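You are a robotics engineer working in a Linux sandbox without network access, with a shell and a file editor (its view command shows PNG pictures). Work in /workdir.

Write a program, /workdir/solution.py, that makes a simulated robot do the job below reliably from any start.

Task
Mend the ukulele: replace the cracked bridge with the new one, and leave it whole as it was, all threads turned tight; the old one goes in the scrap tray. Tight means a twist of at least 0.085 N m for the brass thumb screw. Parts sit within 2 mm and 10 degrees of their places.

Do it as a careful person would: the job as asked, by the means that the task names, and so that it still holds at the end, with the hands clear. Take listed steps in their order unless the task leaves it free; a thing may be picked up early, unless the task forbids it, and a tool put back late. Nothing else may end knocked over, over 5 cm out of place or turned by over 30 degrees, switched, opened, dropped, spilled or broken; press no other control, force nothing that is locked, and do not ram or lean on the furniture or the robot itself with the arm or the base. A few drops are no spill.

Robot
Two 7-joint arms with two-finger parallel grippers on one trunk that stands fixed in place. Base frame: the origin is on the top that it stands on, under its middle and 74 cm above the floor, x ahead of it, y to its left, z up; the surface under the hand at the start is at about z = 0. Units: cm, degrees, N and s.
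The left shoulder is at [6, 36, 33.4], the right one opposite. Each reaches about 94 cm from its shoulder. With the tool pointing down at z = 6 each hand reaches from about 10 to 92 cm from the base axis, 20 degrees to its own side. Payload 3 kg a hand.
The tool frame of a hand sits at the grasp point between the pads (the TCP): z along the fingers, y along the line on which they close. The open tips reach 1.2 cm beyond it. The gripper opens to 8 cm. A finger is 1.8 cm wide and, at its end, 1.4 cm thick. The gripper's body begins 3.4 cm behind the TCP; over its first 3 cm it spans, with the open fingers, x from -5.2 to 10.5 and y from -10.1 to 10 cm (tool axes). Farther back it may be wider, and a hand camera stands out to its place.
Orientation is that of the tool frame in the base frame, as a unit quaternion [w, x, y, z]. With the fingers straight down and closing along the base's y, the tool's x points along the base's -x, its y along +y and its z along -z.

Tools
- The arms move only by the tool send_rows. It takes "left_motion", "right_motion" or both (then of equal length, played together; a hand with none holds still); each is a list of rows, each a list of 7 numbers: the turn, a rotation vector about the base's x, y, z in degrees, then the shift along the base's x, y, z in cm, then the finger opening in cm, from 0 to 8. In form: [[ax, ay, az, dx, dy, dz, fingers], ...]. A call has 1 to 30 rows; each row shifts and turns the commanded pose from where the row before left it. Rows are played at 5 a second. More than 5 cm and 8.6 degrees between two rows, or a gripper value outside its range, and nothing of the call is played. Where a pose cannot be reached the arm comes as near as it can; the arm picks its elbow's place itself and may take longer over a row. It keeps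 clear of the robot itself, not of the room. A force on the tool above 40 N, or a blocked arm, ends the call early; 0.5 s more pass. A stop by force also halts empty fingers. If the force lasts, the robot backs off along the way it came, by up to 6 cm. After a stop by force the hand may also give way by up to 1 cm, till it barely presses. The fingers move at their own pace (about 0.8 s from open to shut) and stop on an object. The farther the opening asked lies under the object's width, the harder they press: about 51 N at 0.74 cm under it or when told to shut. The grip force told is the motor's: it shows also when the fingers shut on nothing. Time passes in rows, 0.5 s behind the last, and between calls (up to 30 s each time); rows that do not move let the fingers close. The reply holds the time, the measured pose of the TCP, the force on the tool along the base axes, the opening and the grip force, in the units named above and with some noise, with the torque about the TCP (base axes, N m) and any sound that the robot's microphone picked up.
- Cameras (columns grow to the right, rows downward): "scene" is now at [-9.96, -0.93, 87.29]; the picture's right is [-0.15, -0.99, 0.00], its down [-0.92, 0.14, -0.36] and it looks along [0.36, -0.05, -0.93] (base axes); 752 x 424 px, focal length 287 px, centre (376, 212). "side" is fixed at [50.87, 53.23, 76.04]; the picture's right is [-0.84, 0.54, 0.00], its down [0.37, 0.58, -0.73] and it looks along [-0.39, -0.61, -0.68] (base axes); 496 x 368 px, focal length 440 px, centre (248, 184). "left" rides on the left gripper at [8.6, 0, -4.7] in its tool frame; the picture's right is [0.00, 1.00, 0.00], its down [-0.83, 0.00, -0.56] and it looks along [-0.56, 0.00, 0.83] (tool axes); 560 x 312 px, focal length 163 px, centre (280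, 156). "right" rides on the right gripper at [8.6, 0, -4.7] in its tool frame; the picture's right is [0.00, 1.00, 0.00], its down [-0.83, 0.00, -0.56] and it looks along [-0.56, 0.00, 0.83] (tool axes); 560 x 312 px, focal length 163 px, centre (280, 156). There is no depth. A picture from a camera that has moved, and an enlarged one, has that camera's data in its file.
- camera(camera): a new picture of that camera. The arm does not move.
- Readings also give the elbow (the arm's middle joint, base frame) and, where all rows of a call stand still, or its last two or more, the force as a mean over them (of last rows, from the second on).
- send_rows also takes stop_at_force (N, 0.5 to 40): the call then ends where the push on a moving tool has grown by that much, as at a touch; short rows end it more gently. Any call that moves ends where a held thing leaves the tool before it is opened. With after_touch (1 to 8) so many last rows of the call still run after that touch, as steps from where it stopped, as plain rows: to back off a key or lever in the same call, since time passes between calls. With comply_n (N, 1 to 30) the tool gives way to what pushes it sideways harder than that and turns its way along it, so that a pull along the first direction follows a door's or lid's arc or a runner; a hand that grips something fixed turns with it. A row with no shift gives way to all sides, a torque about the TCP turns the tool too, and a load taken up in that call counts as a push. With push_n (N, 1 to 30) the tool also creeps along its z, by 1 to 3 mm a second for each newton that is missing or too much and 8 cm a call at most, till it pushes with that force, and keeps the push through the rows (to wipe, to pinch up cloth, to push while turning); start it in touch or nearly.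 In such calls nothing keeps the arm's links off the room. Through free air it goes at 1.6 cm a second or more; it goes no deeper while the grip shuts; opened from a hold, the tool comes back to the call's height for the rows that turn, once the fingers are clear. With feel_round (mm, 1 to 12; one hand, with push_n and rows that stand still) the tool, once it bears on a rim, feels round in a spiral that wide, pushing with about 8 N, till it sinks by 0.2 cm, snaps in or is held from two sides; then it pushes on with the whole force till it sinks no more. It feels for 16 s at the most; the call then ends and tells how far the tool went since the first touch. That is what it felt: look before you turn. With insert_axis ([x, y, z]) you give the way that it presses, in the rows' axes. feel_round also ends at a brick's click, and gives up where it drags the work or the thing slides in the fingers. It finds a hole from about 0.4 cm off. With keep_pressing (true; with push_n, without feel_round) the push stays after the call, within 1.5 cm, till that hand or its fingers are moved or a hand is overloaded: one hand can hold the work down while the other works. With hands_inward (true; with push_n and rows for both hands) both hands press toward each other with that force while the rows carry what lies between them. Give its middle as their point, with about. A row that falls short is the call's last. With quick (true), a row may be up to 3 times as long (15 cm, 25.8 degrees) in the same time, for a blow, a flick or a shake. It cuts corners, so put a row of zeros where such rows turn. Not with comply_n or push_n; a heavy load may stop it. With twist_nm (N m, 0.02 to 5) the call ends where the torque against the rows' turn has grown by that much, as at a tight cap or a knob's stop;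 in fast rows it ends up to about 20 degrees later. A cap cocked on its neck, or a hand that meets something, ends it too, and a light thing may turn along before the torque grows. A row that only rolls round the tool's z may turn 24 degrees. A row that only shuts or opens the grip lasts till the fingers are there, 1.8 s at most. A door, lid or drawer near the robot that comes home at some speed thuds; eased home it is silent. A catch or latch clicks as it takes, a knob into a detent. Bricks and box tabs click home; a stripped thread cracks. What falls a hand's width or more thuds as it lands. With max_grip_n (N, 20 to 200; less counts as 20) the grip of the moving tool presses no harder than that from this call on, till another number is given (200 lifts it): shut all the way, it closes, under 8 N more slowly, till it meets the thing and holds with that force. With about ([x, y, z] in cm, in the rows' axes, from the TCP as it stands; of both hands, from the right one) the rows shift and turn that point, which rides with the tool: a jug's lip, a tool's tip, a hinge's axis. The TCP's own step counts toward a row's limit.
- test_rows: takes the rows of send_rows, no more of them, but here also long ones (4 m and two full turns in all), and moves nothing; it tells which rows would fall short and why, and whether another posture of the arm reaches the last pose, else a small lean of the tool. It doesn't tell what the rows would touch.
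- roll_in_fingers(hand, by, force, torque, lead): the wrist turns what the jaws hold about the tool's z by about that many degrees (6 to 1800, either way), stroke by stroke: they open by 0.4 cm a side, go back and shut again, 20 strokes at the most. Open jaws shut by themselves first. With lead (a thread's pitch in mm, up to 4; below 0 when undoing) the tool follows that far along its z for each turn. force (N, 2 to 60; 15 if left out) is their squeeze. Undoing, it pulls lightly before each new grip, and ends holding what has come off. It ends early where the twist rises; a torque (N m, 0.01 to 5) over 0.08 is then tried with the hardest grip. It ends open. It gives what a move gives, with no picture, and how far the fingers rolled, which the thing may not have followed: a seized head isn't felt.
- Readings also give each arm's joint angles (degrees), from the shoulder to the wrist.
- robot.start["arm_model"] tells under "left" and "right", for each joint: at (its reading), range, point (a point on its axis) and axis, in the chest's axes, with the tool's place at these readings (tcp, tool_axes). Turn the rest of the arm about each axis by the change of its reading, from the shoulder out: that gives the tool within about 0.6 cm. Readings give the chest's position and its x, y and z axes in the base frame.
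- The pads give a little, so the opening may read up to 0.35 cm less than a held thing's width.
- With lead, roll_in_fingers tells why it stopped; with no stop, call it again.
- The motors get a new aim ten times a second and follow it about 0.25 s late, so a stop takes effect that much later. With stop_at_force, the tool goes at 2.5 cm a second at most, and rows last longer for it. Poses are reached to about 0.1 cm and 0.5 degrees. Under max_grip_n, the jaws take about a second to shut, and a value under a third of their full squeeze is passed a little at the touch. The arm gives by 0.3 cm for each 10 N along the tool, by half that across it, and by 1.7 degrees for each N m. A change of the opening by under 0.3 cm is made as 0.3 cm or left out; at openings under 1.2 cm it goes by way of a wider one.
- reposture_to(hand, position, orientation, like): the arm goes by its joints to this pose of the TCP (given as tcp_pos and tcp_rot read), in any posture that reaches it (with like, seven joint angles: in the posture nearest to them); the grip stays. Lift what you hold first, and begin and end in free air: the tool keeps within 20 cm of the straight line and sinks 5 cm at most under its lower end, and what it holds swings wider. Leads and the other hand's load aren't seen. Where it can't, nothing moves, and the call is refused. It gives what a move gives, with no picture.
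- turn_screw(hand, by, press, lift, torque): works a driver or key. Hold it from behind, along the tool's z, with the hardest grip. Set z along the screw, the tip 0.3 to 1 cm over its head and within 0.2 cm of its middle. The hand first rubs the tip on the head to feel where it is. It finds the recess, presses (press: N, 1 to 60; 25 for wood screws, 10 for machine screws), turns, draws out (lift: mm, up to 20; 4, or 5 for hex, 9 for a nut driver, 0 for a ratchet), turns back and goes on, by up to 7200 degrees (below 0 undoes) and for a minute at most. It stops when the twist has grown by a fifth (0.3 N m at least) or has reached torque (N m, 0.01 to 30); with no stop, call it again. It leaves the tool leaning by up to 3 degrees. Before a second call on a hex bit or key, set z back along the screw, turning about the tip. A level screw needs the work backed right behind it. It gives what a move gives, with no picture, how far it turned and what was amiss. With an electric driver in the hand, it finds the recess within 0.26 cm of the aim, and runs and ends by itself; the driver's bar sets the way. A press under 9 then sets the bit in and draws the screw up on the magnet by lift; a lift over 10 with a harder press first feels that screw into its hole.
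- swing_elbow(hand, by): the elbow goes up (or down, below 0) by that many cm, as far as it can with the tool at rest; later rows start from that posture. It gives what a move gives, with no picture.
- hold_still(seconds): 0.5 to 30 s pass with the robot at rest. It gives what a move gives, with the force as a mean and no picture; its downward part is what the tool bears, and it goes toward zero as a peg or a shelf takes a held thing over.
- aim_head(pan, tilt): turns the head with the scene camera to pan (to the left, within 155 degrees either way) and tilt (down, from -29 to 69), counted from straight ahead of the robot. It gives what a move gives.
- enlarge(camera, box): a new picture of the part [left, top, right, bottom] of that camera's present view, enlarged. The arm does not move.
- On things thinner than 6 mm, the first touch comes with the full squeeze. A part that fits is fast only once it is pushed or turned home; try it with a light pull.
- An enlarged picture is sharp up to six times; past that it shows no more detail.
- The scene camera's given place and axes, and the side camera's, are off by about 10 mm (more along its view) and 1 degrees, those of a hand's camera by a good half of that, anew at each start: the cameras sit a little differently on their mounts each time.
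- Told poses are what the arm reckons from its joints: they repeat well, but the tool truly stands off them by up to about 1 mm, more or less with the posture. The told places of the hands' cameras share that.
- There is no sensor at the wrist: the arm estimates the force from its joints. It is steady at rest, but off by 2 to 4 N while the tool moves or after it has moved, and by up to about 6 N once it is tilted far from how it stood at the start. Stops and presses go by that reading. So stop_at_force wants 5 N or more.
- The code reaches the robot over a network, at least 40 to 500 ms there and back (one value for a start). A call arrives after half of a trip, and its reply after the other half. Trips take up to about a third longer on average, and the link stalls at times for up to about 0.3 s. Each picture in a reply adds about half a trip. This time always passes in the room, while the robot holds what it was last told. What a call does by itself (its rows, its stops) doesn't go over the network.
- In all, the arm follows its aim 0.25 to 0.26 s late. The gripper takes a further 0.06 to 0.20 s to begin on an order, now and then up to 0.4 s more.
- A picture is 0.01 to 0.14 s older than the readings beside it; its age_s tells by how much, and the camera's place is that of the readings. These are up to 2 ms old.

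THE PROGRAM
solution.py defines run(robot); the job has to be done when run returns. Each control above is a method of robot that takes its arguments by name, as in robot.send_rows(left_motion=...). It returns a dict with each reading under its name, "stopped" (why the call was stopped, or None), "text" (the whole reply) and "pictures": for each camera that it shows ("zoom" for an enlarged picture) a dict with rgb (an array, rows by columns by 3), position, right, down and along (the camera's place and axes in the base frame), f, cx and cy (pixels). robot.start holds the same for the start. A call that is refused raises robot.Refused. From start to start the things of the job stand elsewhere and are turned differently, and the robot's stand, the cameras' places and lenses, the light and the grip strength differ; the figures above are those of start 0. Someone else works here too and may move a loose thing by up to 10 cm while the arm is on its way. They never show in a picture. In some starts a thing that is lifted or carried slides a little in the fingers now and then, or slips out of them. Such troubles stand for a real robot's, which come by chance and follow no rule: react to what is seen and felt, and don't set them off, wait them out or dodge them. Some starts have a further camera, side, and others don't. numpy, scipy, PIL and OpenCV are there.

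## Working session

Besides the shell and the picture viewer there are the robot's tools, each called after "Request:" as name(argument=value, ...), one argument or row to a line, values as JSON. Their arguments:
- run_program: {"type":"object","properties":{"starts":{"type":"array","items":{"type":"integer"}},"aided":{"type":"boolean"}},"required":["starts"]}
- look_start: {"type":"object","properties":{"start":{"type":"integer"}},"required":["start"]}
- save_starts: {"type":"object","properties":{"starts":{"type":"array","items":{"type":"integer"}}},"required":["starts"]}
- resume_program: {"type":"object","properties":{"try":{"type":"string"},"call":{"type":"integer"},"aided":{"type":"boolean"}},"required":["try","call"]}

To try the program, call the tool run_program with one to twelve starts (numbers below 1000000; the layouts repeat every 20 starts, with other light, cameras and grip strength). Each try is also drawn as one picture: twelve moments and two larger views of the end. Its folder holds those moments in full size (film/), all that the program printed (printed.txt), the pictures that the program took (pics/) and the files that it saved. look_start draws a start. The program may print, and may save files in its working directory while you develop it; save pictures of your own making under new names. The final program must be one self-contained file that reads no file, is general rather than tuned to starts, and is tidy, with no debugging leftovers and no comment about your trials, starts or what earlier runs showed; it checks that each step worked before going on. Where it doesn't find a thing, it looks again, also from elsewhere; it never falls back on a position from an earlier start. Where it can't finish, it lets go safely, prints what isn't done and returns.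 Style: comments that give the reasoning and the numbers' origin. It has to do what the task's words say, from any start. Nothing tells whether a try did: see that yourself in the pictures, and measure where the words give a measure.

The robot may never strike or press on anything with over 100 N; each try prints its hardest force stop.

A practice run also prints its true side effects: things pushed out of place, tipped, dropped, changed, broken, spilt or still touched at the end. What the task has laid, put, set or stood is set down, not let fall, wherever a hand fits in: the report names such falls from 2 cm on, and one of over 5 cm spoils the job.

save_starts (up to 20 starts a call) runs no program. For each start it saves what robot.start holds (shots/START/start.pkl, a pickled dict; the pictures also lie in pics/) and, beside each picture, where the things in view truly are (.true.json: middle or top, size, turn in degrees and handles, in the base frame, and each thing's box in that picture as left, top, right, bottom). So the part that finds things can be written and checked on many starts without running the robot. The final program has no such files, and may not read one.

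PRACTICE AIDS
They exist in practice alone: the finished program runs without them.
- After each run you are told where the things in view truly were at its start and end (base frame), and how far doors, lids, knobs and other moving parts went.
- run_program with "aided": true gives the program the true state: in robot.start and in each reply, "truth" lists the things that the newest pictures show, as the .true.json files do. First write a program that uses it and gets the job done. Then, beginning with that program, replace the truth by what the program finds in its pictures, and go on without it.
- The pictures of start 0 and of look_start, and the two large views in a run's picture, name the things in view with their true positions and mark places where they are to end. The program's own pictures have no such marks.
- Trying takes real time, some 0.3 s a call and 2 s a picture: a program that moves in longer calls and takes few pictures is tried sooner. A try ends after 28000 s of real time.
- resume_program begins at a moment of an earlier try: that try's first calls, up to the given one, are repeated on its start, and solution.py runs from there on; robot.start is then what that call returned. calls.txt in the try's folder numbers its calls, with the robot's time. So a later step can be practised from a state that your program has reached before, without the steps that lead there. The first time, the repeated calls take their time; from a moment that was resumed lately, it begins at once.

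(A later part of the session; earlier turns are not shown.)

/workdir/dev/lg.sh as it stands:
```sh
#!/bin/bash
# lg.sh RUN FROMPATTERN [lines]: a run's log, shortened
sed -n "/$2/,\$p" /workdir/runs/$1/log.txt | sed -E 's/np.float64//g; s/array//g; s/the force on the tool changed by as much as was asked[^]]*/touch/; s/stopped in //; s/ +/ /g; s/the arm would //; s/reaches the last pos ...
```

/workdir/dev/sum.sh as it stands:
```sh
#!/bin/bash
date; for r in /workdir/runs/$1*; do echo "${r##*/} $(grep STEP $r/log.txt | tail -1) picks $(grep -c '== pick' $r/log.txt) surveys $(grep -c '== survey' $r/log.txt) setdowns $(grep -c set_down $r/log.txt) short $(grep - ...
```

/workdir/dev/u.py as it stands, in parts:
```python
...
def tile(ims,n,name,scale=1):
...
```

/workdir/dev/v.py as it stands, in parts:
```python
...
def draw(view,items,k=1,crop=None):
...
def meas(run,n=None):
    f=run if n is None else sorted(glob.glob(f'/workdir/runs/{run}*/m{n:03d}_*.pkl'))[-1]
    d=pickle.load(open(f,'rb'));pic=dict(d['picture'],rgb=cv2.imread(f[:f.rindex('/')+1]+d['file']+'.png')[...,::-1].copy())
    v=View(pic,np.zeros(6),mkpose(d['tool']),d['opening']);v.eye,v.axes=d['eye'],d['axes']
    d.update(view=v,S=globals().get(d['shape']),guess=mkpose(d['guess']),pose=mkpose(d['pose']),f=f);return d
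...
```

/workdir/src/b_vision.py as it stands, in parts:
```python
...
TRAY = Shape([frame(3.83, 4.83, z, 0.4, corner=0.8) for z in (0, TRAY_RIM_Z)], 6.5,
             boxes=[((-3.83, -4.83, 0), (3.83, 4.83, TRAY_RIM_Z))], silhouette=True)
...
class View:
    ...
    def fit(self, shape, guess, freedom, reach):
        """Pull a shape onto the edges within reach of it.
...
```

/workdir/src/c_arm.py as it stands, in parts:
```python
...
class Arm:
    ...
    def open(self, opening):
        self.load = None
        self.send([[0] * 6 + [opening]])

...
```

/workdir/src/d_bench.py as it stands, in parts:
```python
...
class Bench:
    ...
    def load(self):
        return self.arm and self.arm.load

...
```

Request:
run_program(
  starts=[43,48,51,55,56,57,58,59,60,61,66,67],
  aided=true,
)

```text
start 43: the program ran to its end; ended at 454 s after 233 calls; force stops 0; side effects: none; picture: runs/023_start43/film.png
truly, at the start (base frame, cm): new bridge middle [27.7, 20.9, 0.8], turned 159.0 degrees; cover plate middle [22.0, 3.0, 6.6], turned -90.0 degrees; brass thumb screw middle [22.0, 10.3, 6.2], turned -90.0 degrees; brass thumb screw middle [22.0, -4.3, 6.2], turned -90.0 degrees; cracked bridge middle [22.0, 3.0, 5.8], turned -90.0 degrees; scrap tray top [14.0, -20.5, 0.4], turned 90.0 degrees; resonator leaflet middle [46.0, 6.8, 13.3], turned -95.0 degrees; resonator ukulele middle [22.0, -12.7, 3.9], turned -90.0 degrees; pickup leaflet middle [52.9, 55.0, 13.3], turned -90.0 degrees
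truly, at the end (base frame, cm): new bridge middle [27.7, 20.9, 0.8], turned 159.0 degrees; cover plate middle [22.0, 3.0, 6.6], turned -90.0 degrees; brass thumb screw middle [16.0, 23.6, 1.6], turned -146.0 degrees; brass thumb screw middle [16.0, 19.5, 1.6], turned 130.0 degrees; cracked bridge middle [22.0, 3.0, 5.8], turned -90.0 degrees; scrap tray top [14.0, -20.5, 0.4], turned 90.0 degrees
Could not take off the cover plate: the new bridge is not in sight
Could not take off the cover plate: the new bridge is not in sight
Could not take off the cover plate: the new bridge is not in sight
Not done: take off the cover plate; put the cracked bridge in the scrap tray; seat the new bridge; put the cover plate on; put the neck screw in; start the neck screw; put the tail screw in; start the tail screw; tighten the tail screw; tighten the neck screw

start 48: the program ran to its end; ended at 836 s after 368 calls; force stops 0; side effects: none; picture: runs/023_start48/film.png
truly, at the start (base frame, cm): new bridge middle [33.9, 12.9, 0.8], turned -128.0 degrees; cover plate middle [32.0, -2.0, 6.6], turned -90.0 degrees; brass thumb screw middle [32.0, 5.3, 6.2], turned -90.0 degrees; brass thumb screw middle [32.0, -9.3, 6.2], turned -90.0 degrees; cracked bridge middle [32.0, -2.0, 5.8], turned -90.0 degrees; scrap tray top [24.0, -25.5, 0.4], turned 90.0 degrees; resonator leaflet middle [61.6, -0.2, 13.3], turned -92.0 degrees; resonator ukulele middle [32.0, -17.7, 3.9], turned -90.0 degrees; black screw coil middle [42.5, 39.0, 0.6], turned -90.0 degrees; pickup leaflet middle [62.9, 50.0, 13.3], turned -90.0 degrees; polish bottle middle [37.5, -53.5, 4.1], turned -90.0 degrees
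truly, at the end (base frame, cm): new bridge middle [32.1, -2.2, 5.8], turned -91.0 degrees; cover plate middle [32.0, -2.2, 6.6], turned -91.0 degrees; brass thumb screw middle [32.2, 5.1, 6.2], turned 95.0 degrees; brass thumb screw middle [31.9, -9.5, 6.2], turned 95.0 degrees; cracked bridge middle [22.9, -25.4, 1.2], turned -59.0 degrees; scrap tray top [24.0, -25.5, 0.4], turned 90.0 degrees

start 51: the program ran to its end; ended at 944 s after 365 calls; force stops 0; side effects: none; picture: runs/023_start51/film.png
truly, at the start (base frame, cm): new bridge middle [42.0, 17.2, 0.8], turned 131.0 degrees; cover plate middle [27.0, 3.0, 6.6], turned -90.0 degrees; brass thumb screw middle [27.0, 10.3, 6.2], turned -90.0 degrees; brass thumb screw middle [27.0, -4.3, 6.2], turned -90.0 degrees; cracked bridge middle [27.0, 3.0, 5.8], turned -90.0 degrees; scrap tray top [19.0, -20.5, 0.4], turned 90.0 degrees; resonator leaflet middle [48.3, -10.5, 13.3], turned -92.0 degrees; pickup leaflet middle [57.9, 55.0, 13.3], turned -90.0 degrees; polish bottle middle [32.5, -48.5, 4.1], turned -90.0 degrees
truly, at the end (base frame, cm): new bridge middle [27.0, 2.8, 5.8], turned 89.0 degrees; cover plate middle [27.0, 2.9, 6.6], turned -89.0 degrees; brass thumb screw middle [26.9, 10.2, 6.2], turned 94.0 degrees; brass thumb screw middle [27.0, -4.4, 6.2], turned 70.0 degrees; cracked bridge middle [17.9, -18.4, 1.2], turned -52.0 degrees; scrap tray top [19.0, -20.5, 0.4], turned 90.0 degrees

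start 55: the program ran to its end; ended at 1077 s after 550 calls; force stops 1, the hardest at 40 N; side effects: none; picture: runs/023_start55/film.png
truly, at the start (base frame, cm): new bridge middle [31.5, 27.1, 0.8], turned 158.0 degrees; cover plate middle [27.0, 3.0, 6.6], turned -90.0 degrees; brass thumb screw middle [27.0, 10.3, 6.2], turned -90.0 degrees; brass thumb screw middle [27.0, -4.3, 6.2], turned -90.0 degrees; cracked bridge middle [27.0, 3.0, 5.8], turned -90.0 degrees; scrap tray top [19.0, -20.5, 0.4], turned 90.0 degrees; resonator leaflet middle [56.9, 0.7, 13.3], turned -88.0 degrees; pickup leaflet middle [57.9, 55.0, 13.3], turned -90.0 degrees; black screw coil middle [37.5, 44.0, 0.6], turned -90.0 degrees; open nickel cover middle [38.0, 55.0, 0.9], turned -90.0 degrees
truly, at the end (base frame, cm): new bridge middle [27.0, 2.8, 5.8], turned -90.0 degrees; cover plate middle [26.9, 2.8, 6.6], turned -90.0 degrees; brass thumb screw middle [26.9, 10.1, 6.2], turned 21.0 degrees; brass thumb screw middle [27.0, -4.5, 6.2], turned 82.0 degrees; cracked bridge middle [18.0, -18.3, 1.2], turned -52.0 degrees; scrap tray top [19.0, -20.5, 0.4], turned 90.0 degrees
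Could not find the ukulele and its parts: the new bridge is not in sight
Could not put the tail screw in the stand: the hole for a thumb screw is not in sight
Could not seat the new bridge: the new bridge does not sit in its ring
Could not seat the new bridge: the new bridge does not sit in its ring

start 56: the program ran to its end; ended at 438 s after 233 calls; force stops 0; side effects: none; picture: runs/023_start56/film.png
truly, at the start (base frame, cm): new bridge middle [44.3, 22.3, 0.8], turned -37.0 degrees; cover plate middle [32.0, -2.0, 6.6], turned -90.0 degrees; brass thumb screw middle [32.0, 5.3, 6.2], turned -90.0 degrees; brass thumb screw middle [32.0, -9.3, 6.2], turned -90.0 degrees; cracked bridge middle [32.0, -2.0, 5.8], turned -90.0 degrees; scrap tray top [24.0, -25.5, 0.4], turned 90.0 degrees; resonator leaflet middle [56.1, -4.5, 13.3], turned -96.0 degrees; black screw coil middle [42.5, 39.0, 0.6], turned -90.0 degrees; resonator ukulele middle [32.0, -17.7, 3.9], turned -90.0 degrees; pickup leaflet middle [62.9, 50.0, 13.3], turned -90.0 degrees; polish bottle middle [37.5, -53.5, 4.1], turned -90.0 degrees; scrap tray middle [24.0, -25.5, 1.1], turned -90.0 degrees
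truly, at the end (base frame, cm): new bridge middle [44.3, 22.3, 0.8], turned -37.0 degrees; cover plate middle [31.9, -2.0, 6.6], turned -90.0 degrees; brass thumb screw middle [26.0, 18.6, 1.6], turned 109.0 degrees; brass thumb screw middle [26.0, 14.6, 1.6], turned 101.0 degrees; cracked bridge middle [32.0, -2.0, 5.8], turned -90.0 degrees; scrap tray top [24.0, -25.5, 0.4], turned 90.0 degrees
Could not take off the cover plate: the new bridge is not in sight
Could not take off the cover plate: the new bridge is not in sight
Could not take off the cover plate: the new bridge is not in sight
Not done: take off the cover plate; put the cracked bridge in the scrap tray; seat the new bridge; put the cover plate on; put the neck screw in; start the neck screw; put the tail screw in; start the tail screw; tighten the tail screw; tighten the neck screw

start 57: the program ran to its end; ended at 531 s after 244 calls; force stops 0; side effects: none; picture: runs/023_start57/film.png
truly, at the start (base frame, cm): new bridge middle [45.9, 18.6, 0.8], turned -90.0 degrees; cover plate middle [32.0, 3.0, 6.6], turned -90.0 degrees; brass thumb screw middle [32.0, 10.3, 6.2], turned -90.0 degrees; brass thumb screw middle [32.0, -4.3, 6.2], turned -90.0 degrees; cracked bridge middle [32.0, 3.0, 5.8], turned -90.0 degrees; scrap tray top [24.0, -20.5, 0.4], turned 90.0 degrees; resonator leaflet middle [58.6, -13.5, 13.3], turned -81.0 degrees; polish bottle middle [37.5, -48.5, 4.1], turned -90.0 degrees; resonator ukulele middle [32.0, -12.7, 3.9], turned -90.0 degrees; black screw coil middle [42.5, 44.0, 0.6], turned -90.0 degrees; duster middle [53.9, -59.2, 2.5], its own corners [[55.2, -49.6, 0.1], [50.9, -58.3, 0.1], [53.8, -65.8, 0.1], [52.8, -55.4,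 4.2]], 16% lying open; oil vial middle [31.0, -49.5, 3.0], turned -90.0 degrees
truly, at the end (base frame, cm): new bridge middle [45.9, 18.6, 0.8], turned -90.0 degrees; cover plate middle [16.0, 21.4, 1.1], turned -155.0 degrees; brass thumb screw middle [26.0, 23.6, 1.6], turned 166.0 degrees; brass thumb screw middle [26.0, 19.6, 1.6], turned 106.0 degrees; cracked bridge middle [23.0, -20.4, 1.2], turned -57.0 degrees; scrap tray top [24.0, -20.5, 0.4], turned 90.0 degrees
Could not seat the new bridge: no hand can get at the new bridge
Could not seat the new bridge: no hand can get at the new bridge
Could not seat the new bridge: no hand can get at the new bridge
Not done: seat the new bridge; put the cover plate on; put the neck screw in; start the neck screw; put the tail screw in; start the tail screw; tighten the tail screw; tighten the neck screw

start 58: the program ran to its end; ended at 477 s after 229 calls; force stops 0; side effects: none; picture: runs/023_start58/film.png
truly, at the start (base frame, cm): new bridge middle [25.0, 23.3, 0.8], turned 42.0 degrees; cover plate middle [27.0, -2.0, 6.6], turned -90.0 degrees; brass thumb screw middle [27.0, 5.3, 6.2], turned -90.0 degrees; brass thumb screw middle [27.0, -9.3, 6.2], turned -90.0 degrees; cracked bridge middle [27.0, -2.0, 5.8], turned -90.0 degrees; scrap tray top [19.0, -25.5, 0.4], turned 90.0 degrees; resonator leaflet middle [48.6, 0.3, 13.3], turned -89.0 degrees; pickup leaflet middle [57.9, 50.0, 13.3], turned -90.0 degrees; black screw coil middle [37.5, 39.0, 0.6], turned -90.0 degrees; resonator ukulele middle [27.0, -17.7, 3.9], turned -90.0 degrees; scrap tray middle [19.0, -25.5, 1.1], turned -90.0 degrees; polish bottle middle [32.5, -53.5, 4.1], turned -90.0 degrees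; open nickel cover middle [38.0, 50.0, 0.9], turned -90.0 degrees
truly, at the end (base frame, cm): new bridge middle [25.0, 23.3, 0.8], turned 42.0 degrees; cover plate middle [27.0, -2.1, 6.6], turned -90.0 degrees; brass thumb screw middle [21.0, 18.6, 1.6], turned 166.0 degrees; brass thumb screw middle [21.0, 14.6, 1.6], turned -157.0 degrees; cracked bridge middle [27.0, -2.1, 5.8], turned -90.0 degrees; scrap tray top [19.0, -25.5, 0.4], turned 90.0 degrees
Could not take off the cover plate: the new bridge is not in sight
Could not take off the cover plate: the new bridge is not in sight
Could not take off the cover plate: the new bridge is not in sight
Not done: take off the cover plate; put the cracked bridge in the scrap tray; seat the new bridge; put the cover plate on; put the neck screw in; start the neck screw; put the tail screw in; start the tail screw; tighten the tail screw; tighten the neck screw

start 59: the program ran to its end; ended at 672 s after 347 calls; force stops 0; side effects: none; picture: runs/023_start59/film.png
truly, at the start (base frame, cm): new bridge middle [23.3, 18.6, 0.8], turned 137.0 degrees; cover plate middle [22.0, -2.0, 6.6], turned -90.0 degrees; brass thumb screw middle [22.0, 5.3, 6.2], turned -90.0 degrees; brass thumb screw middle [22.0, -9.3, 6.2], turned -90.0 degrees; cracked bridge middle [22.0, -2.0, 5.8], turned -90.0 degrees; scrap tray top [14.0, -25.5, 0.4], turned 90.0 degrees; resonator leaflet middle [49.4, -21.1, 13.3], turned -88.0 degrees; pickup leaflet middle [52.9, 50.0, 13.3], turned -90.0 degrees; black screw coil middle [32.5, 39.0, 0.6], turned -90.0 degrees
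truly, at the end (base frame, cm): new bridge middle [23.3, 18.6, 0.8], turned 137.0 degrees; cover plate middle [22.0, -2.1, 6.6], turned -90.0 degrees; brass thumb screw middle [16.1, 18.6, 1.6], turned 131.0 degrees; brass thumb screw middle [16.0, 14.5, 1.6], turned 142.0 degrees; cracked bridge middle [22.0, -2.1, 5.8], turned -90.0 degrees; scrap tray top [14.0, -25.5, 0.4], turned 90.0 degrees
Could not find the ukulele and its parts: the scrap tray is not in sight
Could not find the ukulele and its parts: the scrap tray is not in sight
Could not take off the cover plate: the scrap tray is not in sight
Could not take off the cover plate: the scrap tray is not in sight
Could not take off the cover plate: the new bridge is not in sight
Not done: take off the cover plate; put the cracked bridge in the scrap tray; seat the new bridge; put the cover plate on; put the neck screw in; start the neck screw; put the tail screw in; start the tail screw; tighten the tail screw; tighten the neck screw

start 60: the program ran to its end; ended at 932 s after 409 calls; force stops 0; side effects: none; picture: runs/023_start60/film.png
truly, at the start (base frame, cm): new bridge middle [32.1, 17.3, 0.8], turned -45.0 degrees; cover plate middle [22.0, -2.0, 6.6], turned -90.0 degrees; brass thumb screw middle [22.0, 5.3, 6.2], turned -90.0 degrees; brass thumb screw middle [22.0, -9.3, 6.2], turned -90.0 degrees; cracked bridge middle [22.0, -2.0, 5.8], turned -90.0 degrees; scrap tray top [14.0, -25.5, 0.4], turned 90.0 degrees; resonator leaflet middle [50.5, -17.6, 13.3], turned -95.0 degrees; pickup leaflet middle [52.9, 50.0, 13.3], turned -90.0 degrees
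truly, at the end (base frame, cm): new bridge middle [22.2, -2.1, 5.8], turned 89.0 degrees; cover plate middle [22.1, -2.1, 6.6], turned -92.0 degrees; brass thumb screw middle [22.3, 5.2, 6.2], turned 69.0 degrees; brass thumb screw middle [21.9, -9.4, 6.2], turned 89.0 degrees; cracked bridge middle [15.3, -23.2, 1.2], turned -45.0 degrees; scrap tray top [14.0, -25.5, 0.4], turned 90.0 degrees

start 61: the program ran to its end; ended at 478 s after 225 calls; force stops 0; side effects: none; picture: runs/023_start61/film.png
truly, at the start (base frame, cm): new bridge middle [42.0, 22.9, 0.8], turned -127.0 degrees; cover plate middle [32.0, -2.0, 6.6], turned -90.0 degrees; brass thumb screw middle [32.0, 5.3, 6.2], turned -90.0 degrees; brass thumb screw middle [32.0, -9.3, 6.2], turned -90.0 degrees; cracked bridge middle [32.0, -2.0, 5.8], turned -90.0 degrees; scrap tray top [24.0, -25.5, 0.4], turned 90.0 degrees; resonator leaflet middle [60.8, -18.1, 13.3], turned -88.0 degrees; resonator ukulele middle [32.0, -17.7, 3.9], turned -90.0 degrees; scrap tray middle [24.0, -25.5, 1.1], turned -90.0 degrees; pickup leaflet middle [62.9, 50.0, 13.3], turned -90.0 degrees; black screw coil middle [42.5, 39.0, 0.6], turned -90.0 degrees; polish bottle middle [37.5, -53.5, 4.1], turned -90.0 degrees
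truly, at the end (base frame, cm): new bridge middle [42.0, 22.9, 0.8], turned -127.0 degrees; cover plate middle [32.0, -2.2, 6.6], turned -89.0 degrees; brass thumb screw middle [26.0, 18.6, 1.6], turned 119.0 degrees; brass thumb screw middle [26.0, 14.6, 1.6], turned 76.0 degrees; cracked bridge middle [32.0, -2.2, 5.8], turned -89.0 degrees; scrap tray top [24.0, -25.5, 0.4], turned 90.0 degrees
Could not take off the cover plate: the new bridge is not in sight
Could not take off the cover plate: the new bridge is not in sight
Could not take off the cover plate: the new bridge is not in sight
Not done: take off the cover plate; put the cracked bridge in the scrap tray; seat the new bridge; put the cover plate on; put the neck screw in; start the neck screw; put the tail screw in; start the tail screw; tighten the tail screw; tighten the neck screw

start 66: the program ran to its end; ended at 514 s after 240 calls; force stops 0; side effects: none; picture: runs/023_start66/film.png
truly, at the start (base frame, cm): new bridge middle [24.1, 21.8, 0.8], turned 51.0 degrees; cover plate middle [22.0, -2.0, 6.6], turned -90.0 degrees; brass thumb screw middle [22.0, 5.3, 6.2], turned -90.0 degrees; brass thumb screw middle [22.0, -9.3, 6.2], turned -90.0 degrees; cracked bridge middle [22.0, -2.0, 5.8], turned -90.0 degrees; scrap tray top [14.0, -25.5, 0.4], turned 90.0 degrees; resonator leaflet middle [47.6, -20.6, 13.3], turned -104.0 degrees; pickup leaflet middle [52.9, 50.0, 13.3], turned -90.0 degrees; black screw coil middle [32.5, 39.0, 0.6], turned -90.0 degrees; duster middle [43.9, -64.3, 2.5], its own corners [[45.1, -54.6, 0.1], [40.9, -63.3, 0.1], [43.8, -70.9, 0.1], [42.7, -60.4, 4.2]], 16% lying open; polish bottle middle [27.5, -53.5, 4.1], turned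 -90.0 degrees
truly, at the end (base frame, cm): new bridge middle [24.1, 21.8, 0.8], turned 51.0 degrees; cover plate middle [22.0, -2.1, 6.6], turned -89.0 degrees; brass thumb screw middle [15.9, 18.6, 1.6], turned 110.0 degrees; brass thumb screw middle [16.0, 14.6, 1.6], turned 104.0 degrees; cracked bridge middle [22.0, -2.1, 5.8], turned -89.0 degrees; scrap tray top [14.0, -25.5, 0.4], turned 90.0 degrees
Could not take off the cover plate: the new bridge is not in sight
Could not take off the cover plate: the new bridge is not in sight
Could not take off the cover plate: the new bridge is not in sight
Not done: take off the cover plate; put the cracked bridge in the scrap tray; seat the new bridge; put the cover plate on; put the neck screw in; start the neck screw; put the tail screw in; start the tail screw; tighten the tail screw; tighten the neck screw

start 67: the program ran to its end; ended at 444 s after 238 calls; force stops 0; side effects: none; picture: runs/023_start67/film.png
truly, at the start (base frame, cm): new bridge middle [31.2, 20.3, 0.8], turned 81.0 degrees; cover plate middle [22.0, -2.0, 6.6], turned -90.0 degrees; brass thumb screw middle [22.0, 5.3, 6.2], turned -90.0 degrees; brass thumb screw middle [22.0, -9.3, 6.2], turned -90.0 degrees; cracked bridge middle [22.0, -2.0, 5.8], turned -90.0 degrees; scrap tray top [14.0, -25.5, 0.4], turned 90.0 degrees; resonator leaflet middle [47.6, -11.0, 13.3], turned -79.0 degrees; pickup leaflet middle [52.9, 50.0, 13.3], turned -90.0 degrees
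truly, at the end (base frame, cm): new bridge middle [31.2, 20.3, 0.8], turned 81.0 degrees; cover plate middle [22.1, -2.0, 6.6], turned -90.0 degrees; brass thumb screw middle [16.1, 18.6, 1.6], turned -169.0 degrees; brass thumb screw middle [16.0, 14.6, 1.6], turned 153.0 degrees; cracked bridge middle [22.1, -2.0, 5.8], turned -90.0 degrees; scrap tray top [14.0, -25.5, 0.4], turned 90.0 degrees
Could not take off the cover plate: the new bridge is not in sight
Could not take off the cover plate: the new bridge is not in sight
Could not take off the cover plate: the new bridge is not in sight
Not done: take off the cover plate; put the cracked bridge in the scrap tray; seat the new bridge; put the cover plate on; put the neck screw in; start the neck screw; put the tail screw in; start the tail screw; tighten the tail screw; tighten the neck screw
```

```bash
cd /workdir; dev/sum.sh 023; grep -h "== find" runs/023*/log.txt
```

```text
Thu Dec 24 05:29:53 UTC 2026
023_start43 448#233 #### STEP get the hands clear picks 2 surveys 4 setdowns 3 short 0
384#169 XXXX Failed('the new bridge is not in sight') ['take_off_plate', 'resting_places', 'survey']
418#201 XXXX Failed('the new bridge is not in sight') ['take_off_plate', 'resting_places', 'survey']
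448#233 XXXX Failed('the new bridge is not in sight') ['take_off_plate', 'resting_places', 'survey']
023_start48 828#364 #### STEP get the hands clear picks 8 surveys 2 setdowns 8 short 0
023_start51 935#361 #### STEP get the hands clear picks 8 surveys 2 setdowns 7 short 0
023_start55 1069#546 #### STEP get the hands clear picks 10 surveys 3 setdowns 20 short 0
112#54 XXXX Failed('the new bridge is not in sight') ['prepare', 'survey']
344#166 XXXX Failed('the hole for a thumb screw is not in sight') ['stow_screw', 'insert_screw']
669#345 XXXX Failed('the new bridge does not sit in its ring') ['seat_new_bridge']
727#397 XXXX Failed('the new bridge does not sit in its ring') ['seat_new_bridge']
736#404   ! send_rows ['stopped in row 5 (right hand): the force on the tool passed its limit at 40 N (the readings are from after the'] [26.92, 2.87, 7.0] [-1.5, -0.4, 2.6] 2.52
023_start56 433#233 #### STEP get the hands clear picks 2 surveys 4 setdowns 2 short 0
374#169 XXXX Failed('the new bridge is not in sight') ['take_off_plate', 'resting_places', 'survey']
406#201 XXXX Failed('the new bridge is not in sight') ['take_off_plate', 'resting_places', 'survey']
433#233 XXXX Failed('the new bridge is not in sight') ['take_off_plate', 'resting_places', 'survey']
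023_start57 524#239 #### STEP get the hands clear picks 7 surveys 2 setdowns 3 short 0
464#206 XXXX Failed('no hand can get at the new bridge') ['seat_new_bridge', 'pick', 'hover_over']
494#222 XXXX Failed('no hand can get at the new bridge') ['seat_new_bridge', 'pick', 'hover_over']
524#239 XXXX Failed('no hand can get at the new bridge') ['seat_new_bridge', 'pick', 'hover_over']
023_start58 470#229 #### STEP get the hands clear picks 2 surveys 4 setdowns 2 short 0
393#165 XXXX Failed('the new bridge is not in sight') ['take_off_plate', 'resting_places', 'survey']
435#197 XXXX Failed('the new bridge is not in sight') ['take_off_plate', 'resting_places', 'survey']
470#229 XXXX Failed('the new bridge is not in sight') ['take_off_plate', 'resting_places', 'survey']
023_start59 663#347 #### STEP get the hands clear picks 2 surveys 6 setdowns 2 short 0
103#50 XXXX Failed('the scrap tray is not in sight') ['prepare', 'survey']
202#103 XXXX Failed('the scrap tray is not in sight') ['prepare', 'survey']
608#287 XXXX Failed('the scrap tray is not in sight') ['take_off_plate', 'resting_places', 'survey']
632#309 XXXX Failed('the scrap tray is not in sight') ['take_off_plate', 'resting_places', 'survey']
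663#347 XXXX Failed('the new bridge is not in sight') ['take_off_plate', 'resting_places', 'survey']
023_start60 923#405 #### STEP get the hands clear picks 8 surveys 2 setdowns 12 short 1
023_start61 472#225 #### STEP get the hands clear picks 2 surveys 4 setdowns 2 short 0
403#168 XXXX Failed('the new bridge is not in sight') ['take_off_plate', 'resting_places', 'survey']
440#197 XXXX Failed('the new bridge is not in sight') ['take_off_plate', 'resting_places', 'survey']
472#225 XXXX Failed('the new bridge is not in sight') ['take_off_plate', 'resting_places', 'survey']
023_start66 504#240 #### STEP get the hands clear picks 2 surveys 4 setdowns 2 short 0
418#172 XXXX Failed('the new bridge is not in sight') ['take_off_plate', 'resting_places', 'survey']
464#206 XXXX Failed('the new bridge is not in sight') ['take_off_plate', 'resting_places', 'survey']
504#240 XXXX Failed('the new bridge is not in sight') ['take_off_plate', 'resting_places', 'survey']
023_start67 437#238 #### STEP get the hands clear picks 2 surveys 4 setdowns 3 short 0
366#168 XXXX Failed('the new bridge is not in sight') ['take_off_plate', 'resting_places', 'survey']
402#203 XXXX Failed('the new bridge is not in sight') ['take_off_plate', 'resting_places', 'survey']
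437#238 XXXX Failed('the new bridge is not in sight') ['take_off_plate', 'resting_places', 'survey']
```

```bash
cd /workdir; dev/lg.sh 023_start67 "== survey" 8; dev/lg.sh 023_start67 "STEP take off" 14; dev/lg.sh 023_start59 "== survey" 22;  dev/lg.sh 023_start55 "== survey" 20
```

```text
37#21 == survey screw stand scrap tray new bridge cpu8
51#29 find_leaflets (['[ 47.73 -10.69 0. ] y11.8 t0.0'], [])
51#30 m024_STAND r 1.0 ly [15.85 16.47 0. ] y0.4 t0.0 s0.74
51#31 m025_TRAY r 1.0 ly [ 14.31 -25.74 0. ] y0.5 t0.0 s0.53
51#32 m026_BRIDGE r 1.0 ly [30.92 20.28 0. ] y-8.5 t0.0 s0.80 ([31.2, 20.3, 0.8], 81.0, 0)
92#35 approach (0, 'right', ([22.16, -2.07, 21. ]), ([110., -0., -0., -0.]), [64, -18, 1, 159, 0, 40, -45])
92#36 m027_PLATE r 4 free [21.52 -1.3 5.9 ] y0.5 t0.5 s0.97 ([22.0, -2.0, 6.6], -90.0, 0)
92#36 m028_PLATE r 4 free [21.52 -1.29 5.89] y0.5 t0.5 s0.97 ([22.0, -2.0, 6.6], -90.0, 0)
330#131 #### STEP take off the cover plate
330#131 == survey new bridge scrap tray cpu49
341#139 find_leaflets (['[ 47.72 -10.69 0. ] y11.8 t0.0'], [])
341#141 m064_BRIDGE r 1.0 ly [16.05 20.34 0. ] y0.3 t0.0 s0.29
341#142 m065_BRIDGE r 1.0 ly [17.23 13.92 0. ] y-89.7 t0.0 s0.22
341#143 m066_BRIDGE r 1.0 ly [25.29 5.55 0. ] y-33.1 t0.0 s0.16
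341#144 m067_BRIDGE r 1.0 ly [23.45 8.3 0. ] y1.5 t0.0 s0.26
341#145 m068_BRIDGE r 1.0 ly [25.79 8.25 0. ] y-2.7 t0.0 s0.21
341#147 m069_TRAY r 1.0 ly [ 14.32 -25.96 0. ] y0.4 t0.0 s0.48
341#148 m070_TRAY r 1.0 ly [ 14.31 -25.95 0. ] y0.4 t0.0 s0.51
356#152 find_leaflets (['[ 47.94 -10.52 0. ] y11.9 t0.0'], [])
356#154 m072_BRIDGE r 1.0 ly [16.2 20.25 0. ] y-0.0 t0.0 s0.27
356#155 m073_BRIDGE r 1.0 ly [22.67 7.98 0. ] y4.1 t0.0 s0.28
356#156 m074_BRIDGE r 1.0 ly [25.99 4.79 0. ] y-16.7 t0.0 s0.17
36#21 == survey screw stand scrap tray new bridge cpu7
49#29 find_leaflets (['[ 49.74 -20.8 0. ] y2.3 t0.0'], [])
49#30 m024_STAND r 1.0 ly [15.95 16.39 0. ] y-0.0 t0.0 s0.77
49#31 m025_TRAY r 1.0 ly [ 14.11 -25.71 0. ] y-0.3 t0.0 s0.49
49#32 m026_TRAY r 1.0 ly [ 13.99 -25.97 0. ] y-179.2 t0.0 s0.47
49#33 m027_TRAY r 1.0 ly [ 17.6 -25.87 0. ] y1.7 t0.0 s0.32
49#34 m028_TRAY r 1.0 ly [ 14. -25.97 0. ] y0.6 t0.0 s0.48
49#35 m029_TRAY r 1.0 ly [ 14.01 -23.1 0. ] y-0.0 t0.0 s0.21
49#36 m030_BRIDGE r 1.0 ly [23.27 18.44 0. ] y46.8 t0.0 s0.72 ([23.3, 18.6, 0.8], 137.0, 0)
86#40 find_leaflets (['[ 49.78 -20.8 0. ] y2.3 t0.0', '[58.07 54.78 0. ] y-16.1 t0.0'], [])
86#41 m032_TRAY r 1.0 ly [ 17.37 -19.08 0. ] y1.6 t0.0 s0.15
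103#45 find_leaflets (['[ 49.6 -20.86 0. ] y2.5 t0.0'], [])
103#46 m034_TRAY r 1.0 ly [ 14.09 -25.86 0. ] y1.3 t0.0 s0.49
103#47 m035_TRAY r 1.0 ly [ 17.66 -25.77 0. ] y1.1 t0.0 s0.33
103#48 m036_TRAY r 1.0 ly [ 14.17 -25.85 0. ] y-179.6 t0.0 s0.45
103#49 m037_TRAY r 1.0 ly [ 14.17 -25.61 0. ] y-0.1 t0.0 s0.48
103#50 m038_TRAY r 1.0 ly [ 14.04 -23.2 0. ] y0.8 t0.0 s0.23
103#50 XXXX Failed('the scrap tray is not in sight') ['prepare', 'survey']
122#54 m040_PLATE r 0.45 lev [21.95 -1.99 6.38] y0.1 t0.0 s0.98 ([22.0, -2.0, 6.6], -90.0, 0)
130#57 approach (0, 'left', ([22.04, -1.89, 20.89]), ([-112., 0., -0., 0.]), [64, -12, 3, 152, 1, 39, -46])
130#58 m041_PLATE r 4 free [21.99 -1.98 6.33] y-0.2 t0.2 s0.92 ([22.0, -2.0, 6.6], -90.0, 0)
130#58 m042_PLATE r 4 free [21.99 -1.97 6.35] y-0.2 t0.4 s0.90 ([22.0, -2.0, 6.6], -90.0, 0)
36#21 == survey screw stand scrap tray new bridge cpu5
50#29 find_leaflets (['[57.36 0.17 0. ] y0.4 t0.0', '[59.12 53.91 0. ] y-1.2 t0.0'], [])
50#30 m024_STAND r 1.0 ly [21.35 21.53 0. ] y-0.9 t0.0 s0.74
50#31 m025_TRAY r 1.0 ly [ 18.78 -20.41 0. ] y-0.8 t0.0 s0.73
50#32 m026_BRIDGE r 1.0 ly [22.7 20.12 0. ] y-91.2 t0.0 s0.21
50#33 m027_BRIDGE r 1.0 ly [30.59 9.9 0. ] y-16.9 t0.0 s0.20
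50#34 m028_BRIDGE r 1.0 ly [19.28 14.95 0. ] y-1.0 t0.0 s0.19
50#35 m029_BRIDGE r 1.0 ly [51.95 15.7 0. ] y81.3 t0.0 s0.31
50#36 m030_BRIDGE r 1.0 ly [32.55 -3.43 0. ] y25.9 t0.0 s0.15
98#40 find_leaflets (['[56.99 0.34 0. ] y0.5 t0.0', '[59.03 54.14 0. ] y-1.1 t0.0'], [])
98#41 m032_BRIDGE r 1.0 ly [22.47 20.21 0. ] y88.9 t0.0 s0.21
98#42 m033_BRIDGE r 1.0 ly [49. 35.49 0. ] y-91.1 t0.0 s0.30
98#43 m034_BRIDGE r 1.0 ly [30.08 -4.1 0. ] y1.6 t0.0 s0.19
98#44 m035_BRIDGE r 1.0 ly [26.78 15.03 0. ] y0.9 t0.0 s0.17
98#45 m036_BRIDGE r 1.0 ly [ 69.56 -14.56 0. ] y-96.2 t0.0 s0.30
112#49 find_leaflets (['[57.48 0.14 0. ] y0.8 t0.0', '[59.14 53.74 0. ] y-0.9 t0.0'], [])
112#50 m038_BRIDGE r 1.0 ly [21.51 17.41 0. ] y-2.9 t0.0 s0.22
112#51 m039_BRIDGE r 1.0 ly [22.83 20.03 0. ] y89.1 t0.0 s0.20
112#52 m040_BRIDGE r 1.0 ly [30.71 9.93 0. ] y-16.4 t0.0 s0.23
112#53 m041_BRIDGE r 1.0 ly [27.26 9.71 0. ] y21.3 t0.0 s0.20
```

```bash
cd /workdir/dev; ./lg.sh 023_start55 "112#54" 200 | grep -E "BRIDGE r 1.0 ly|leaflets" | head -8; python3 - <<'E'
from v import *
ims=[]
for r,ns in (('023_start55',(1,2,5)),('023_start59',(2,))):
    fs=sorted(glob.glob(f'/workdir/runs/{r}/o*.pkl'))
    for n in ns: ims.append(pickle.load(open(fs[n],'rb'))['view']['rgb'])
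for r,n in (('023_start59',25),('023_start67',69)):
    d=meas(r,n);v=d['view'];ims.append(draw(v,[(TRAY,v.fit(TRAY,d['pose'],[0]*6,0))]))
tile(ims,2,'t')
E
```

```text
112#54 m042_BRIDGE r 1.0 ly [46.39 14.82 0. ] y-89.1 t0.0 s0.25
164#79 find_leaflets (['[59.31 52.22 0. ] y-1.2 t0.0', '[57.58 -1.09 0. ] y0.6 t0.0'], [])
164#92 m076_BRIDGE r 1.0 ly [32.54 25.68 0. ] y67.0 t0.0 s0.63 ([31.5, 27.1, 0.8], 158.0, 0)
188#96 find_leaflets (['[59.62 53.16 0. ] y-1.6 t0.0', '[57.63 0.89 0. ] y0.7 t0.0'], [])
203#112 find_leaflets (['[58.78 51.48 0. ] y-1.1 t0.0', '[57.12 -0.38 0. ] y1.0 t0.0'], [])
497#234 find_leaflets (['[59.34 52.26 0. ] y-1.2 t0.0', '[57.56 -1.12 0. ] y0.5 t0.0'], [])
497#236 m131_BRIDGE r 1.0 ly [32.55 25.69 0. ] y67.2 t0.0 s0.64 ([31.5, 27.1, 0.8], 158.0, 0)
```

View /workdir/pics/t.png

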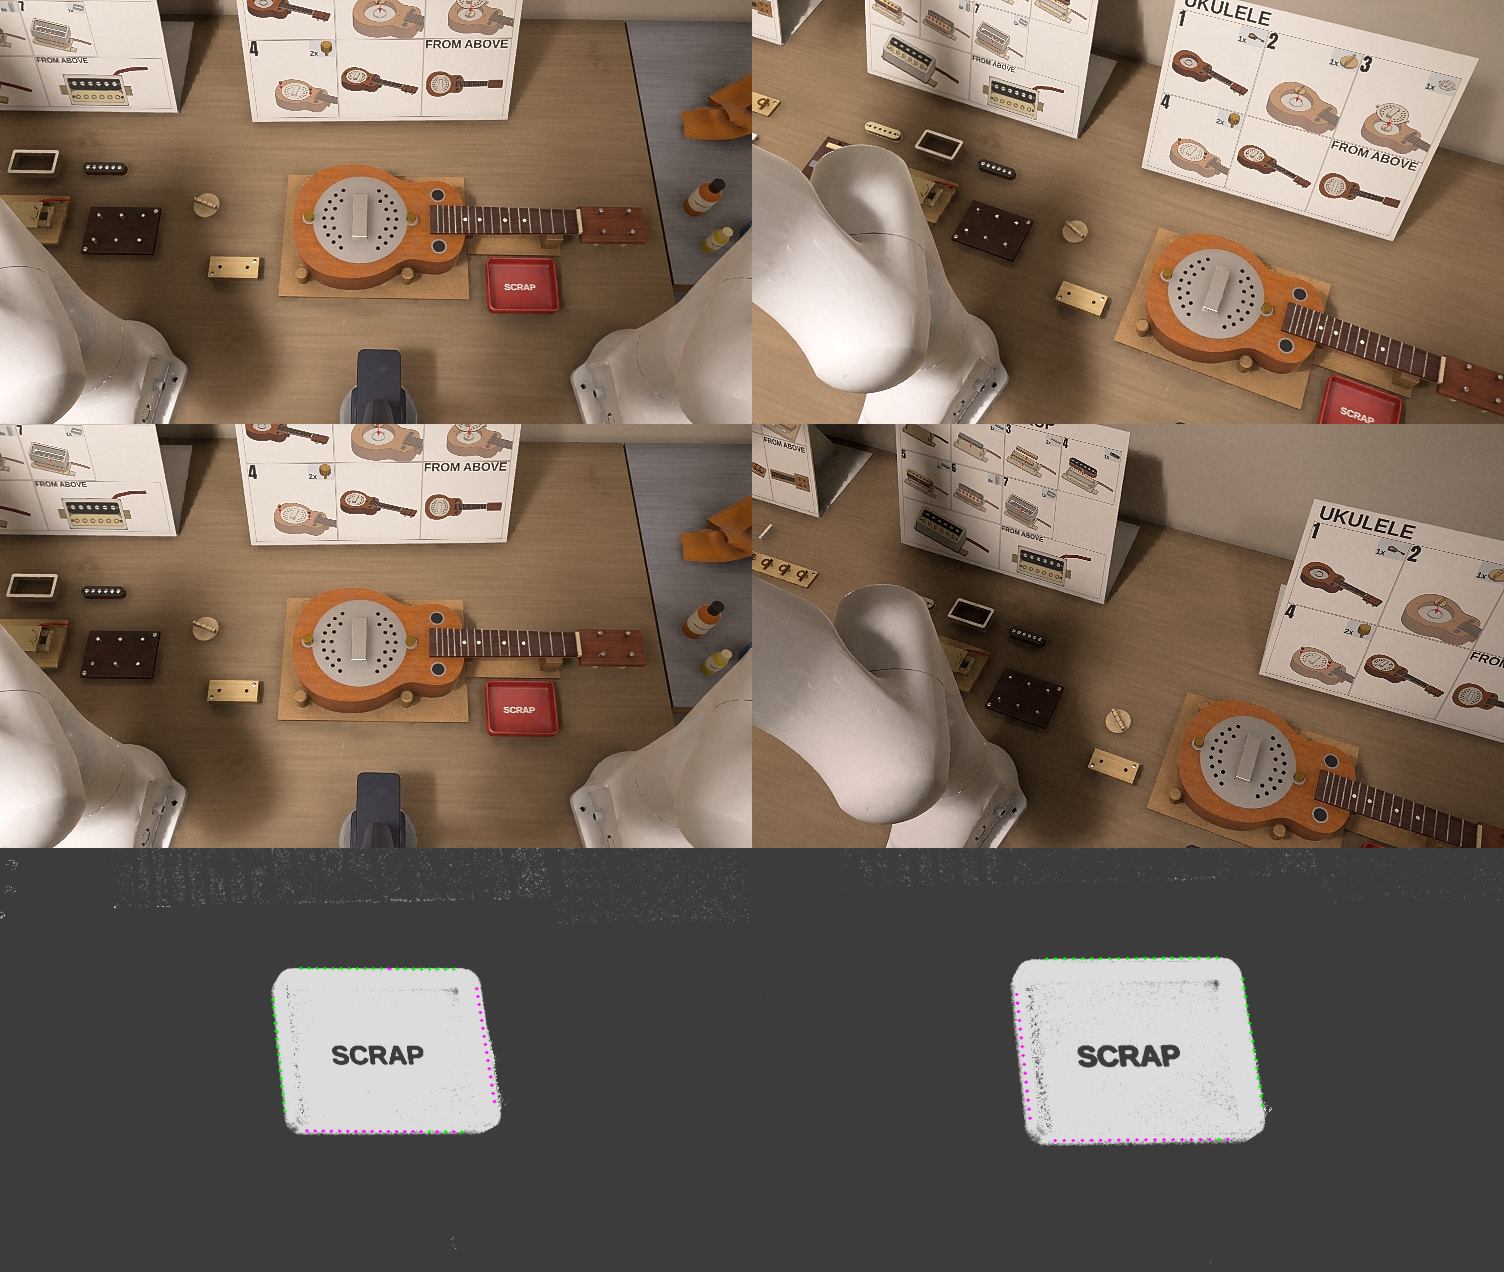

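```bash
cd /workdir; dev/lg.sh 023_start55 "STEP seat the new" 150 | grep -v -E "line_up|cpu" | cut -c1-140 | head -64; grep -E "STEP|set_down|thread" runs/023_start60/log.txt | sed -E 's/np.float64//g; s/ +/ /g' | cut -c1-70 | tail -22
```

```text
589#284 #### STEP seat the new bridge
608#292 approach (0, 'right', ([32.58, 25.69, 6.91]), ([67., 0., 0., 0.]), [60, 42, 7, 98, -7, 41, 3])
608#293 m143_BRIDGE r 1.5 ly [31.57 27.17 0. ] y67.4 t0.0 s0.68 ([31.5, 27.1, 0.8], 158.0, 0)
612#296 approach (0, 'right', ([31.58, 27.15, 6.78]), ([67., -0., 0., 0.]), [61, 44, 7, 95, -8, 42, 5])
612#297 m144_BRIDGE r 1.5 ly [31.58 27.15 0. ] y68.0 t0.0 s0.75 ([31.5, 27.1, 0.8], 158.0, 0)
614#299 m145_BRIDGE r 0.4 ly [31.61 27.18 0. ] y67.4 t0.0 s0.54 ([31.5, 27.1, 0.8], 158.0, 0)
618#301 shut (([31.6 , 27.12, 1.83]), 0.41, 38.9)
624#303 approach (0, 'right', ([27.12, 3.01, 13.75]), ([181., 0., 0., 0.]), [28, 4, 32, 148, -4, 28, -116])
624#304 m146_WELL r 0.8 ly [27.15 2.91 6.3 ] y0.2 t0.0 s0.73
626#306 m147_BRIDGE r 1.0 free [27.18 2.92 6.28] y-179.2 t1.6 s0.64 ([27.2, 2.9, 7.1], -90.0, 0)
626#306 measure_load (([-0.05, 0.02, 1.83]), ([-0.32, 0.06, -0.45]))
631#309 ! send_rows ['row 9 (right hand): touch] [27.16, 2.98, 7.05] [-1.6, -0.5, 1.7] 0.41
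631#309 set_down ((0.22), '[27.11 2.97 5.22] y-179.9 t0.1')
632#311 m148_BRIDGE r 1.0 free [27.3 2.83 6.3 ] y180.0 t0.5 s0.60 ([27.2, 2.9, 7.0], -90.0, 0)
632#311 measure_load (([-0.09, 0.06, 1.78]), ([-0.04, -0.35, -0.31]))
637#315 ! send_rows ['row 5 (right hand): touch] [27.23, 2.96, 7.07] [-0.5, -0.3, 1.7] 0.41
637#315 set_down ((0.29), '[27.16 2.91 5.29] y-179.6 t0.3')
638#317 m149_BRIDGE r 1.0 free [27.22 2.92 6.24] y-179.9 t1.2 s0.67 ([27.2, 2.9, 7.0], -90.0, 0)
638#317 measure_load (([-0.03, 0.02, 1.78]), ([-0.04, -0.35, -0.18]))
645#322 ! send_rows ['row 5 (right hand): touch] [27.25, 2.91, 7.08] [-1.4, 0.5, 1.5] 0.41
645#322 set_down ((0.3), '[27.23 2.9 5.3 ] y179.8 t0.2')
646#324 m150_BRIDGE r 1.0 free [27.14 2.86 6.19] y-179.3 t1.0 s0.61 ([27.2, 2.9, 7.0], -90.0, 1)
646#324 measure_load (([-0.04, 0.04, 1.78]), ([-0.04, -0.35, -0.11]))
652#329 ! send_rows ['row 6 (right hand): touch] [27.11, 2.95, 6.98] [-2.6, -0.3, 1.6] 0.41
652#329 set_down ((0.2), '[27.08 2.92 5.2 ] y-179.7 t0.2')
653#331 m151_BRIDGE r 1.0 free [27.08 2.93 6.16] y-179.4 t1.3 s0.63 ([27.1, 2.9, 7.0], -90.0, 1)
653#331 measure_load (([-0.01, -0.01, 1.78]), ([-0.04, -0.35, -0.25]))
658#334 ! send_rows ['row 9 (right hand): touch] [27.11, 2.92, 6.95] [0.1, 0.5, 1.5] 0.41
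658#334 set_down ((0.17), '[27.12 2.93 5.17] y-179.5 t0.1')
660#336 m152_BRIDGE r 1.0 free [27.19 2.91 6.37] y179.8 t3.1 s0.62 ([27.2, 2.9, 7.0], -90.0, 0)
660#336 measure_load (([-0.04, 0.04, 1.78]), ([-0.04, -0.35, -0.03]))
666#341 ! send_rows ['row 7 (right hand): touch] [27.12, 2.91, 7.0] [-1.6, -0.9, 0.9] 0.41
666#341 set_down ((0.22), '[27.08 2.87 5.22] y-179.9 t0.1')
669#344 m153_WELL r 0.6 ly [27.11 2.91 6.3 ] y0.2 t0.0 s0.86
669#345 m154_BRIDGE r 0.6 ly [27.16 2.9 5. ] y-0.2 t0.0 s0.74 ([27.1, 2.9, 5.8], -90.0, 0)
669#345 XXXX Failed('the new bridge does not sit in its ring') ['seat_new_bridge']
673#348 approach (0, 'right', ([27.12, 2.99, 11.84]), ([180., -0., 0., 0.]), [30, 8, 30, 148, -8, 25, -113])
673#349 m155_BRIDGE r 1.5 ly [27.16 2.9 5. ] y0.0 t0.0 s0.77 ([27.1, 2.9, 5.8], -90.0, 0)
676#351 m156_BRIDGE r 0.4 ly [27.1 2.91 5. ] y-0.6 t0.0 s0.51 ([27.1, 2.9, 5.8], -90.0, 0)
679#353 shut (([27.06, 2.9 , 6.82]), 0.41, 39.4)
681#355 approach (0, 'right', ([27.13, 2.86, 13.88]), ([180., -0., 0., 0.]), [28, 4, 33, 148, -4, 28, -116])
681#356 m157_WELL r 0.8 ly [27.13 2.92 6.3 ] y0.1 t0.0 s0.77
683#358 m158_BRIDGE r 1.0 free [26.99 2.94 6.18] y0.3 t1.7 s0.60 ([27.1, 2.9, 7.0], -90.0, 0)
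683#358 measure_load (([-0. , 0.04, 1.82]), ([0. , 0.23, 0.05]))
688#361 ! send_rows ['row 10 (right hand): touch] [27.1, 2.97, 7.02] [-1.5, 0.3, 1.1] 0.41
688#361 set_down ((0.2), '[27.09 2.94 5.2 ] y-0.1 t0.2')
690#363 m159_BRIDGE r 1.0 free [27.09 2.97 6.17] y0.6 t1.2 s0.63 ([27.2, 3.0, 7.0], -89.0, 0)
690#363 measure_load (([0. , 0. , 1.82]), ([ 0. , 0.23, -0.24]))
694#366 ! send_rows ['row 8 (right hand): touch] [27.09, 2.98, 7.03] [-1.0, 0.1, 0.4] 0.41
694#366 set_down ((0.21), '[27.09 2.97 5.21] y-0.2 t0.2')
696#368 m160_BRIDGE r 1.0 free [27.25 2.85 6.25] y0.2 t0.4 s0.61 ([27.2, 2.9, 7.0], -90.0, 0)
696#368 measure_load (([0. , 0.03, 1.82]), ([ 0. , 0.23, -0.11]))
701#372 ! send_rows ['row 5 (right hand): touch] [27.17, 2.97, 7.13] [-2.6, -0.3, 1.7] 0.41
701#372 set_down ((0.31), '[27.16 2.93 5.31] y0.1 t0.2')
702#374 m161_BRIDGE r 1.0 free [27.21 2.9 6.2 ] y0.3 t1.8 s0.64 ([27.2, 2.9, 7.0], -90.0, 0)
702#374 measure_load (([-0.05, 0.02, 1.78]), ([ 0.07, -1.57, -0.42]))
709#379 ! send_rows ['row 6 (right hand): touch] [27.02, 3.01, 6.98] [-1.0, 0.6, 1.6] 0.41
709#379 set_down ((0.2), '[27.02 2.98 5.2 ] y0.2 t0.4')
710#381 m162_BRIDGE r 1.0 free [27.21 2.87 6.2 ] y0.1 t0.7 s0.72 ([27.2, 2.9, 7.0], -90.0, 1)
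710#381 measure_load (([-0.04, 0.04, 1.79]), ([ 0.51, -1.15, -0.31]))
717#386 ! send_rows ['row 6 (right hand): touch] [27.19, 3.08, 7.1] [-0.7, 0.3, 1.9] 0.41
717#386 set_down ((0.31), '[27.18 3.03 5.31] y0.2 t0.1')
718#388 m163_BRIDGE r 1.0 free [27.1 2.92 6.19] y0.5 t0.2 s0.70 ([27.1, 2.9, 7.0], -90.0, 1)
718#388 measure_load (([-0.04, 0.02, 1.79]), ([ 0.67, -1.2 , -0.61]))
448#189 set_down ((-0.03), '[ 6.01 17.47 0.77] y-65.0 t0.2')
450#192 #### STEP put the cracked bridge in the scrap tray
506#220 #### STEP seat the new bridge
548#243 set_down ((0.19), '[21.86 -1.93 5.19] y-180.0 t0.2')
556#250 set_down ((0.17), '[21.9 -1.97 5.17] y-179.5 t0.2')
564#257 set_down ((0.23), '[22. -2.01 5.23] y-179.6 t0.3')
572#264 set_down ((0.16), '[21.86 -2. 5.16] y-179.3 t0.6')
578#269 set_down ((0.24), '[21.94 -1.85 5.24] y-179.2 t0.2')
586#276 set_down ((0.02), '[21.83 -2.01 5.02] y-179.5 t0.1')
590#280 #### STEP put the cover plate on
616#296 set_down ((-0.01), '[21.84 -1.95 6.29] y0.6 t0.1')
619#299 #### STEP put the neck screw in
638#312 thread [-0.02 0.05 0. ]
646#317 set_down ((-0.0), '[21.88 -9.27 6.82] y5.6 t0.1')
650#319 #### STEP start the neck screw
705#332 #### STEP put the tail screw in
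722#345 thread [0.07 0.1 0. ]
730#350 set_down ((-0.0), '[22.23 5.32 6.82] y0.4 t0.1')
733#352 #### STEP start the tail screw
788#365 #### STEP tighten the tail screw
855#385 #### STEP tighten the neck screw
923#405 #### STEP get the hands clear
```

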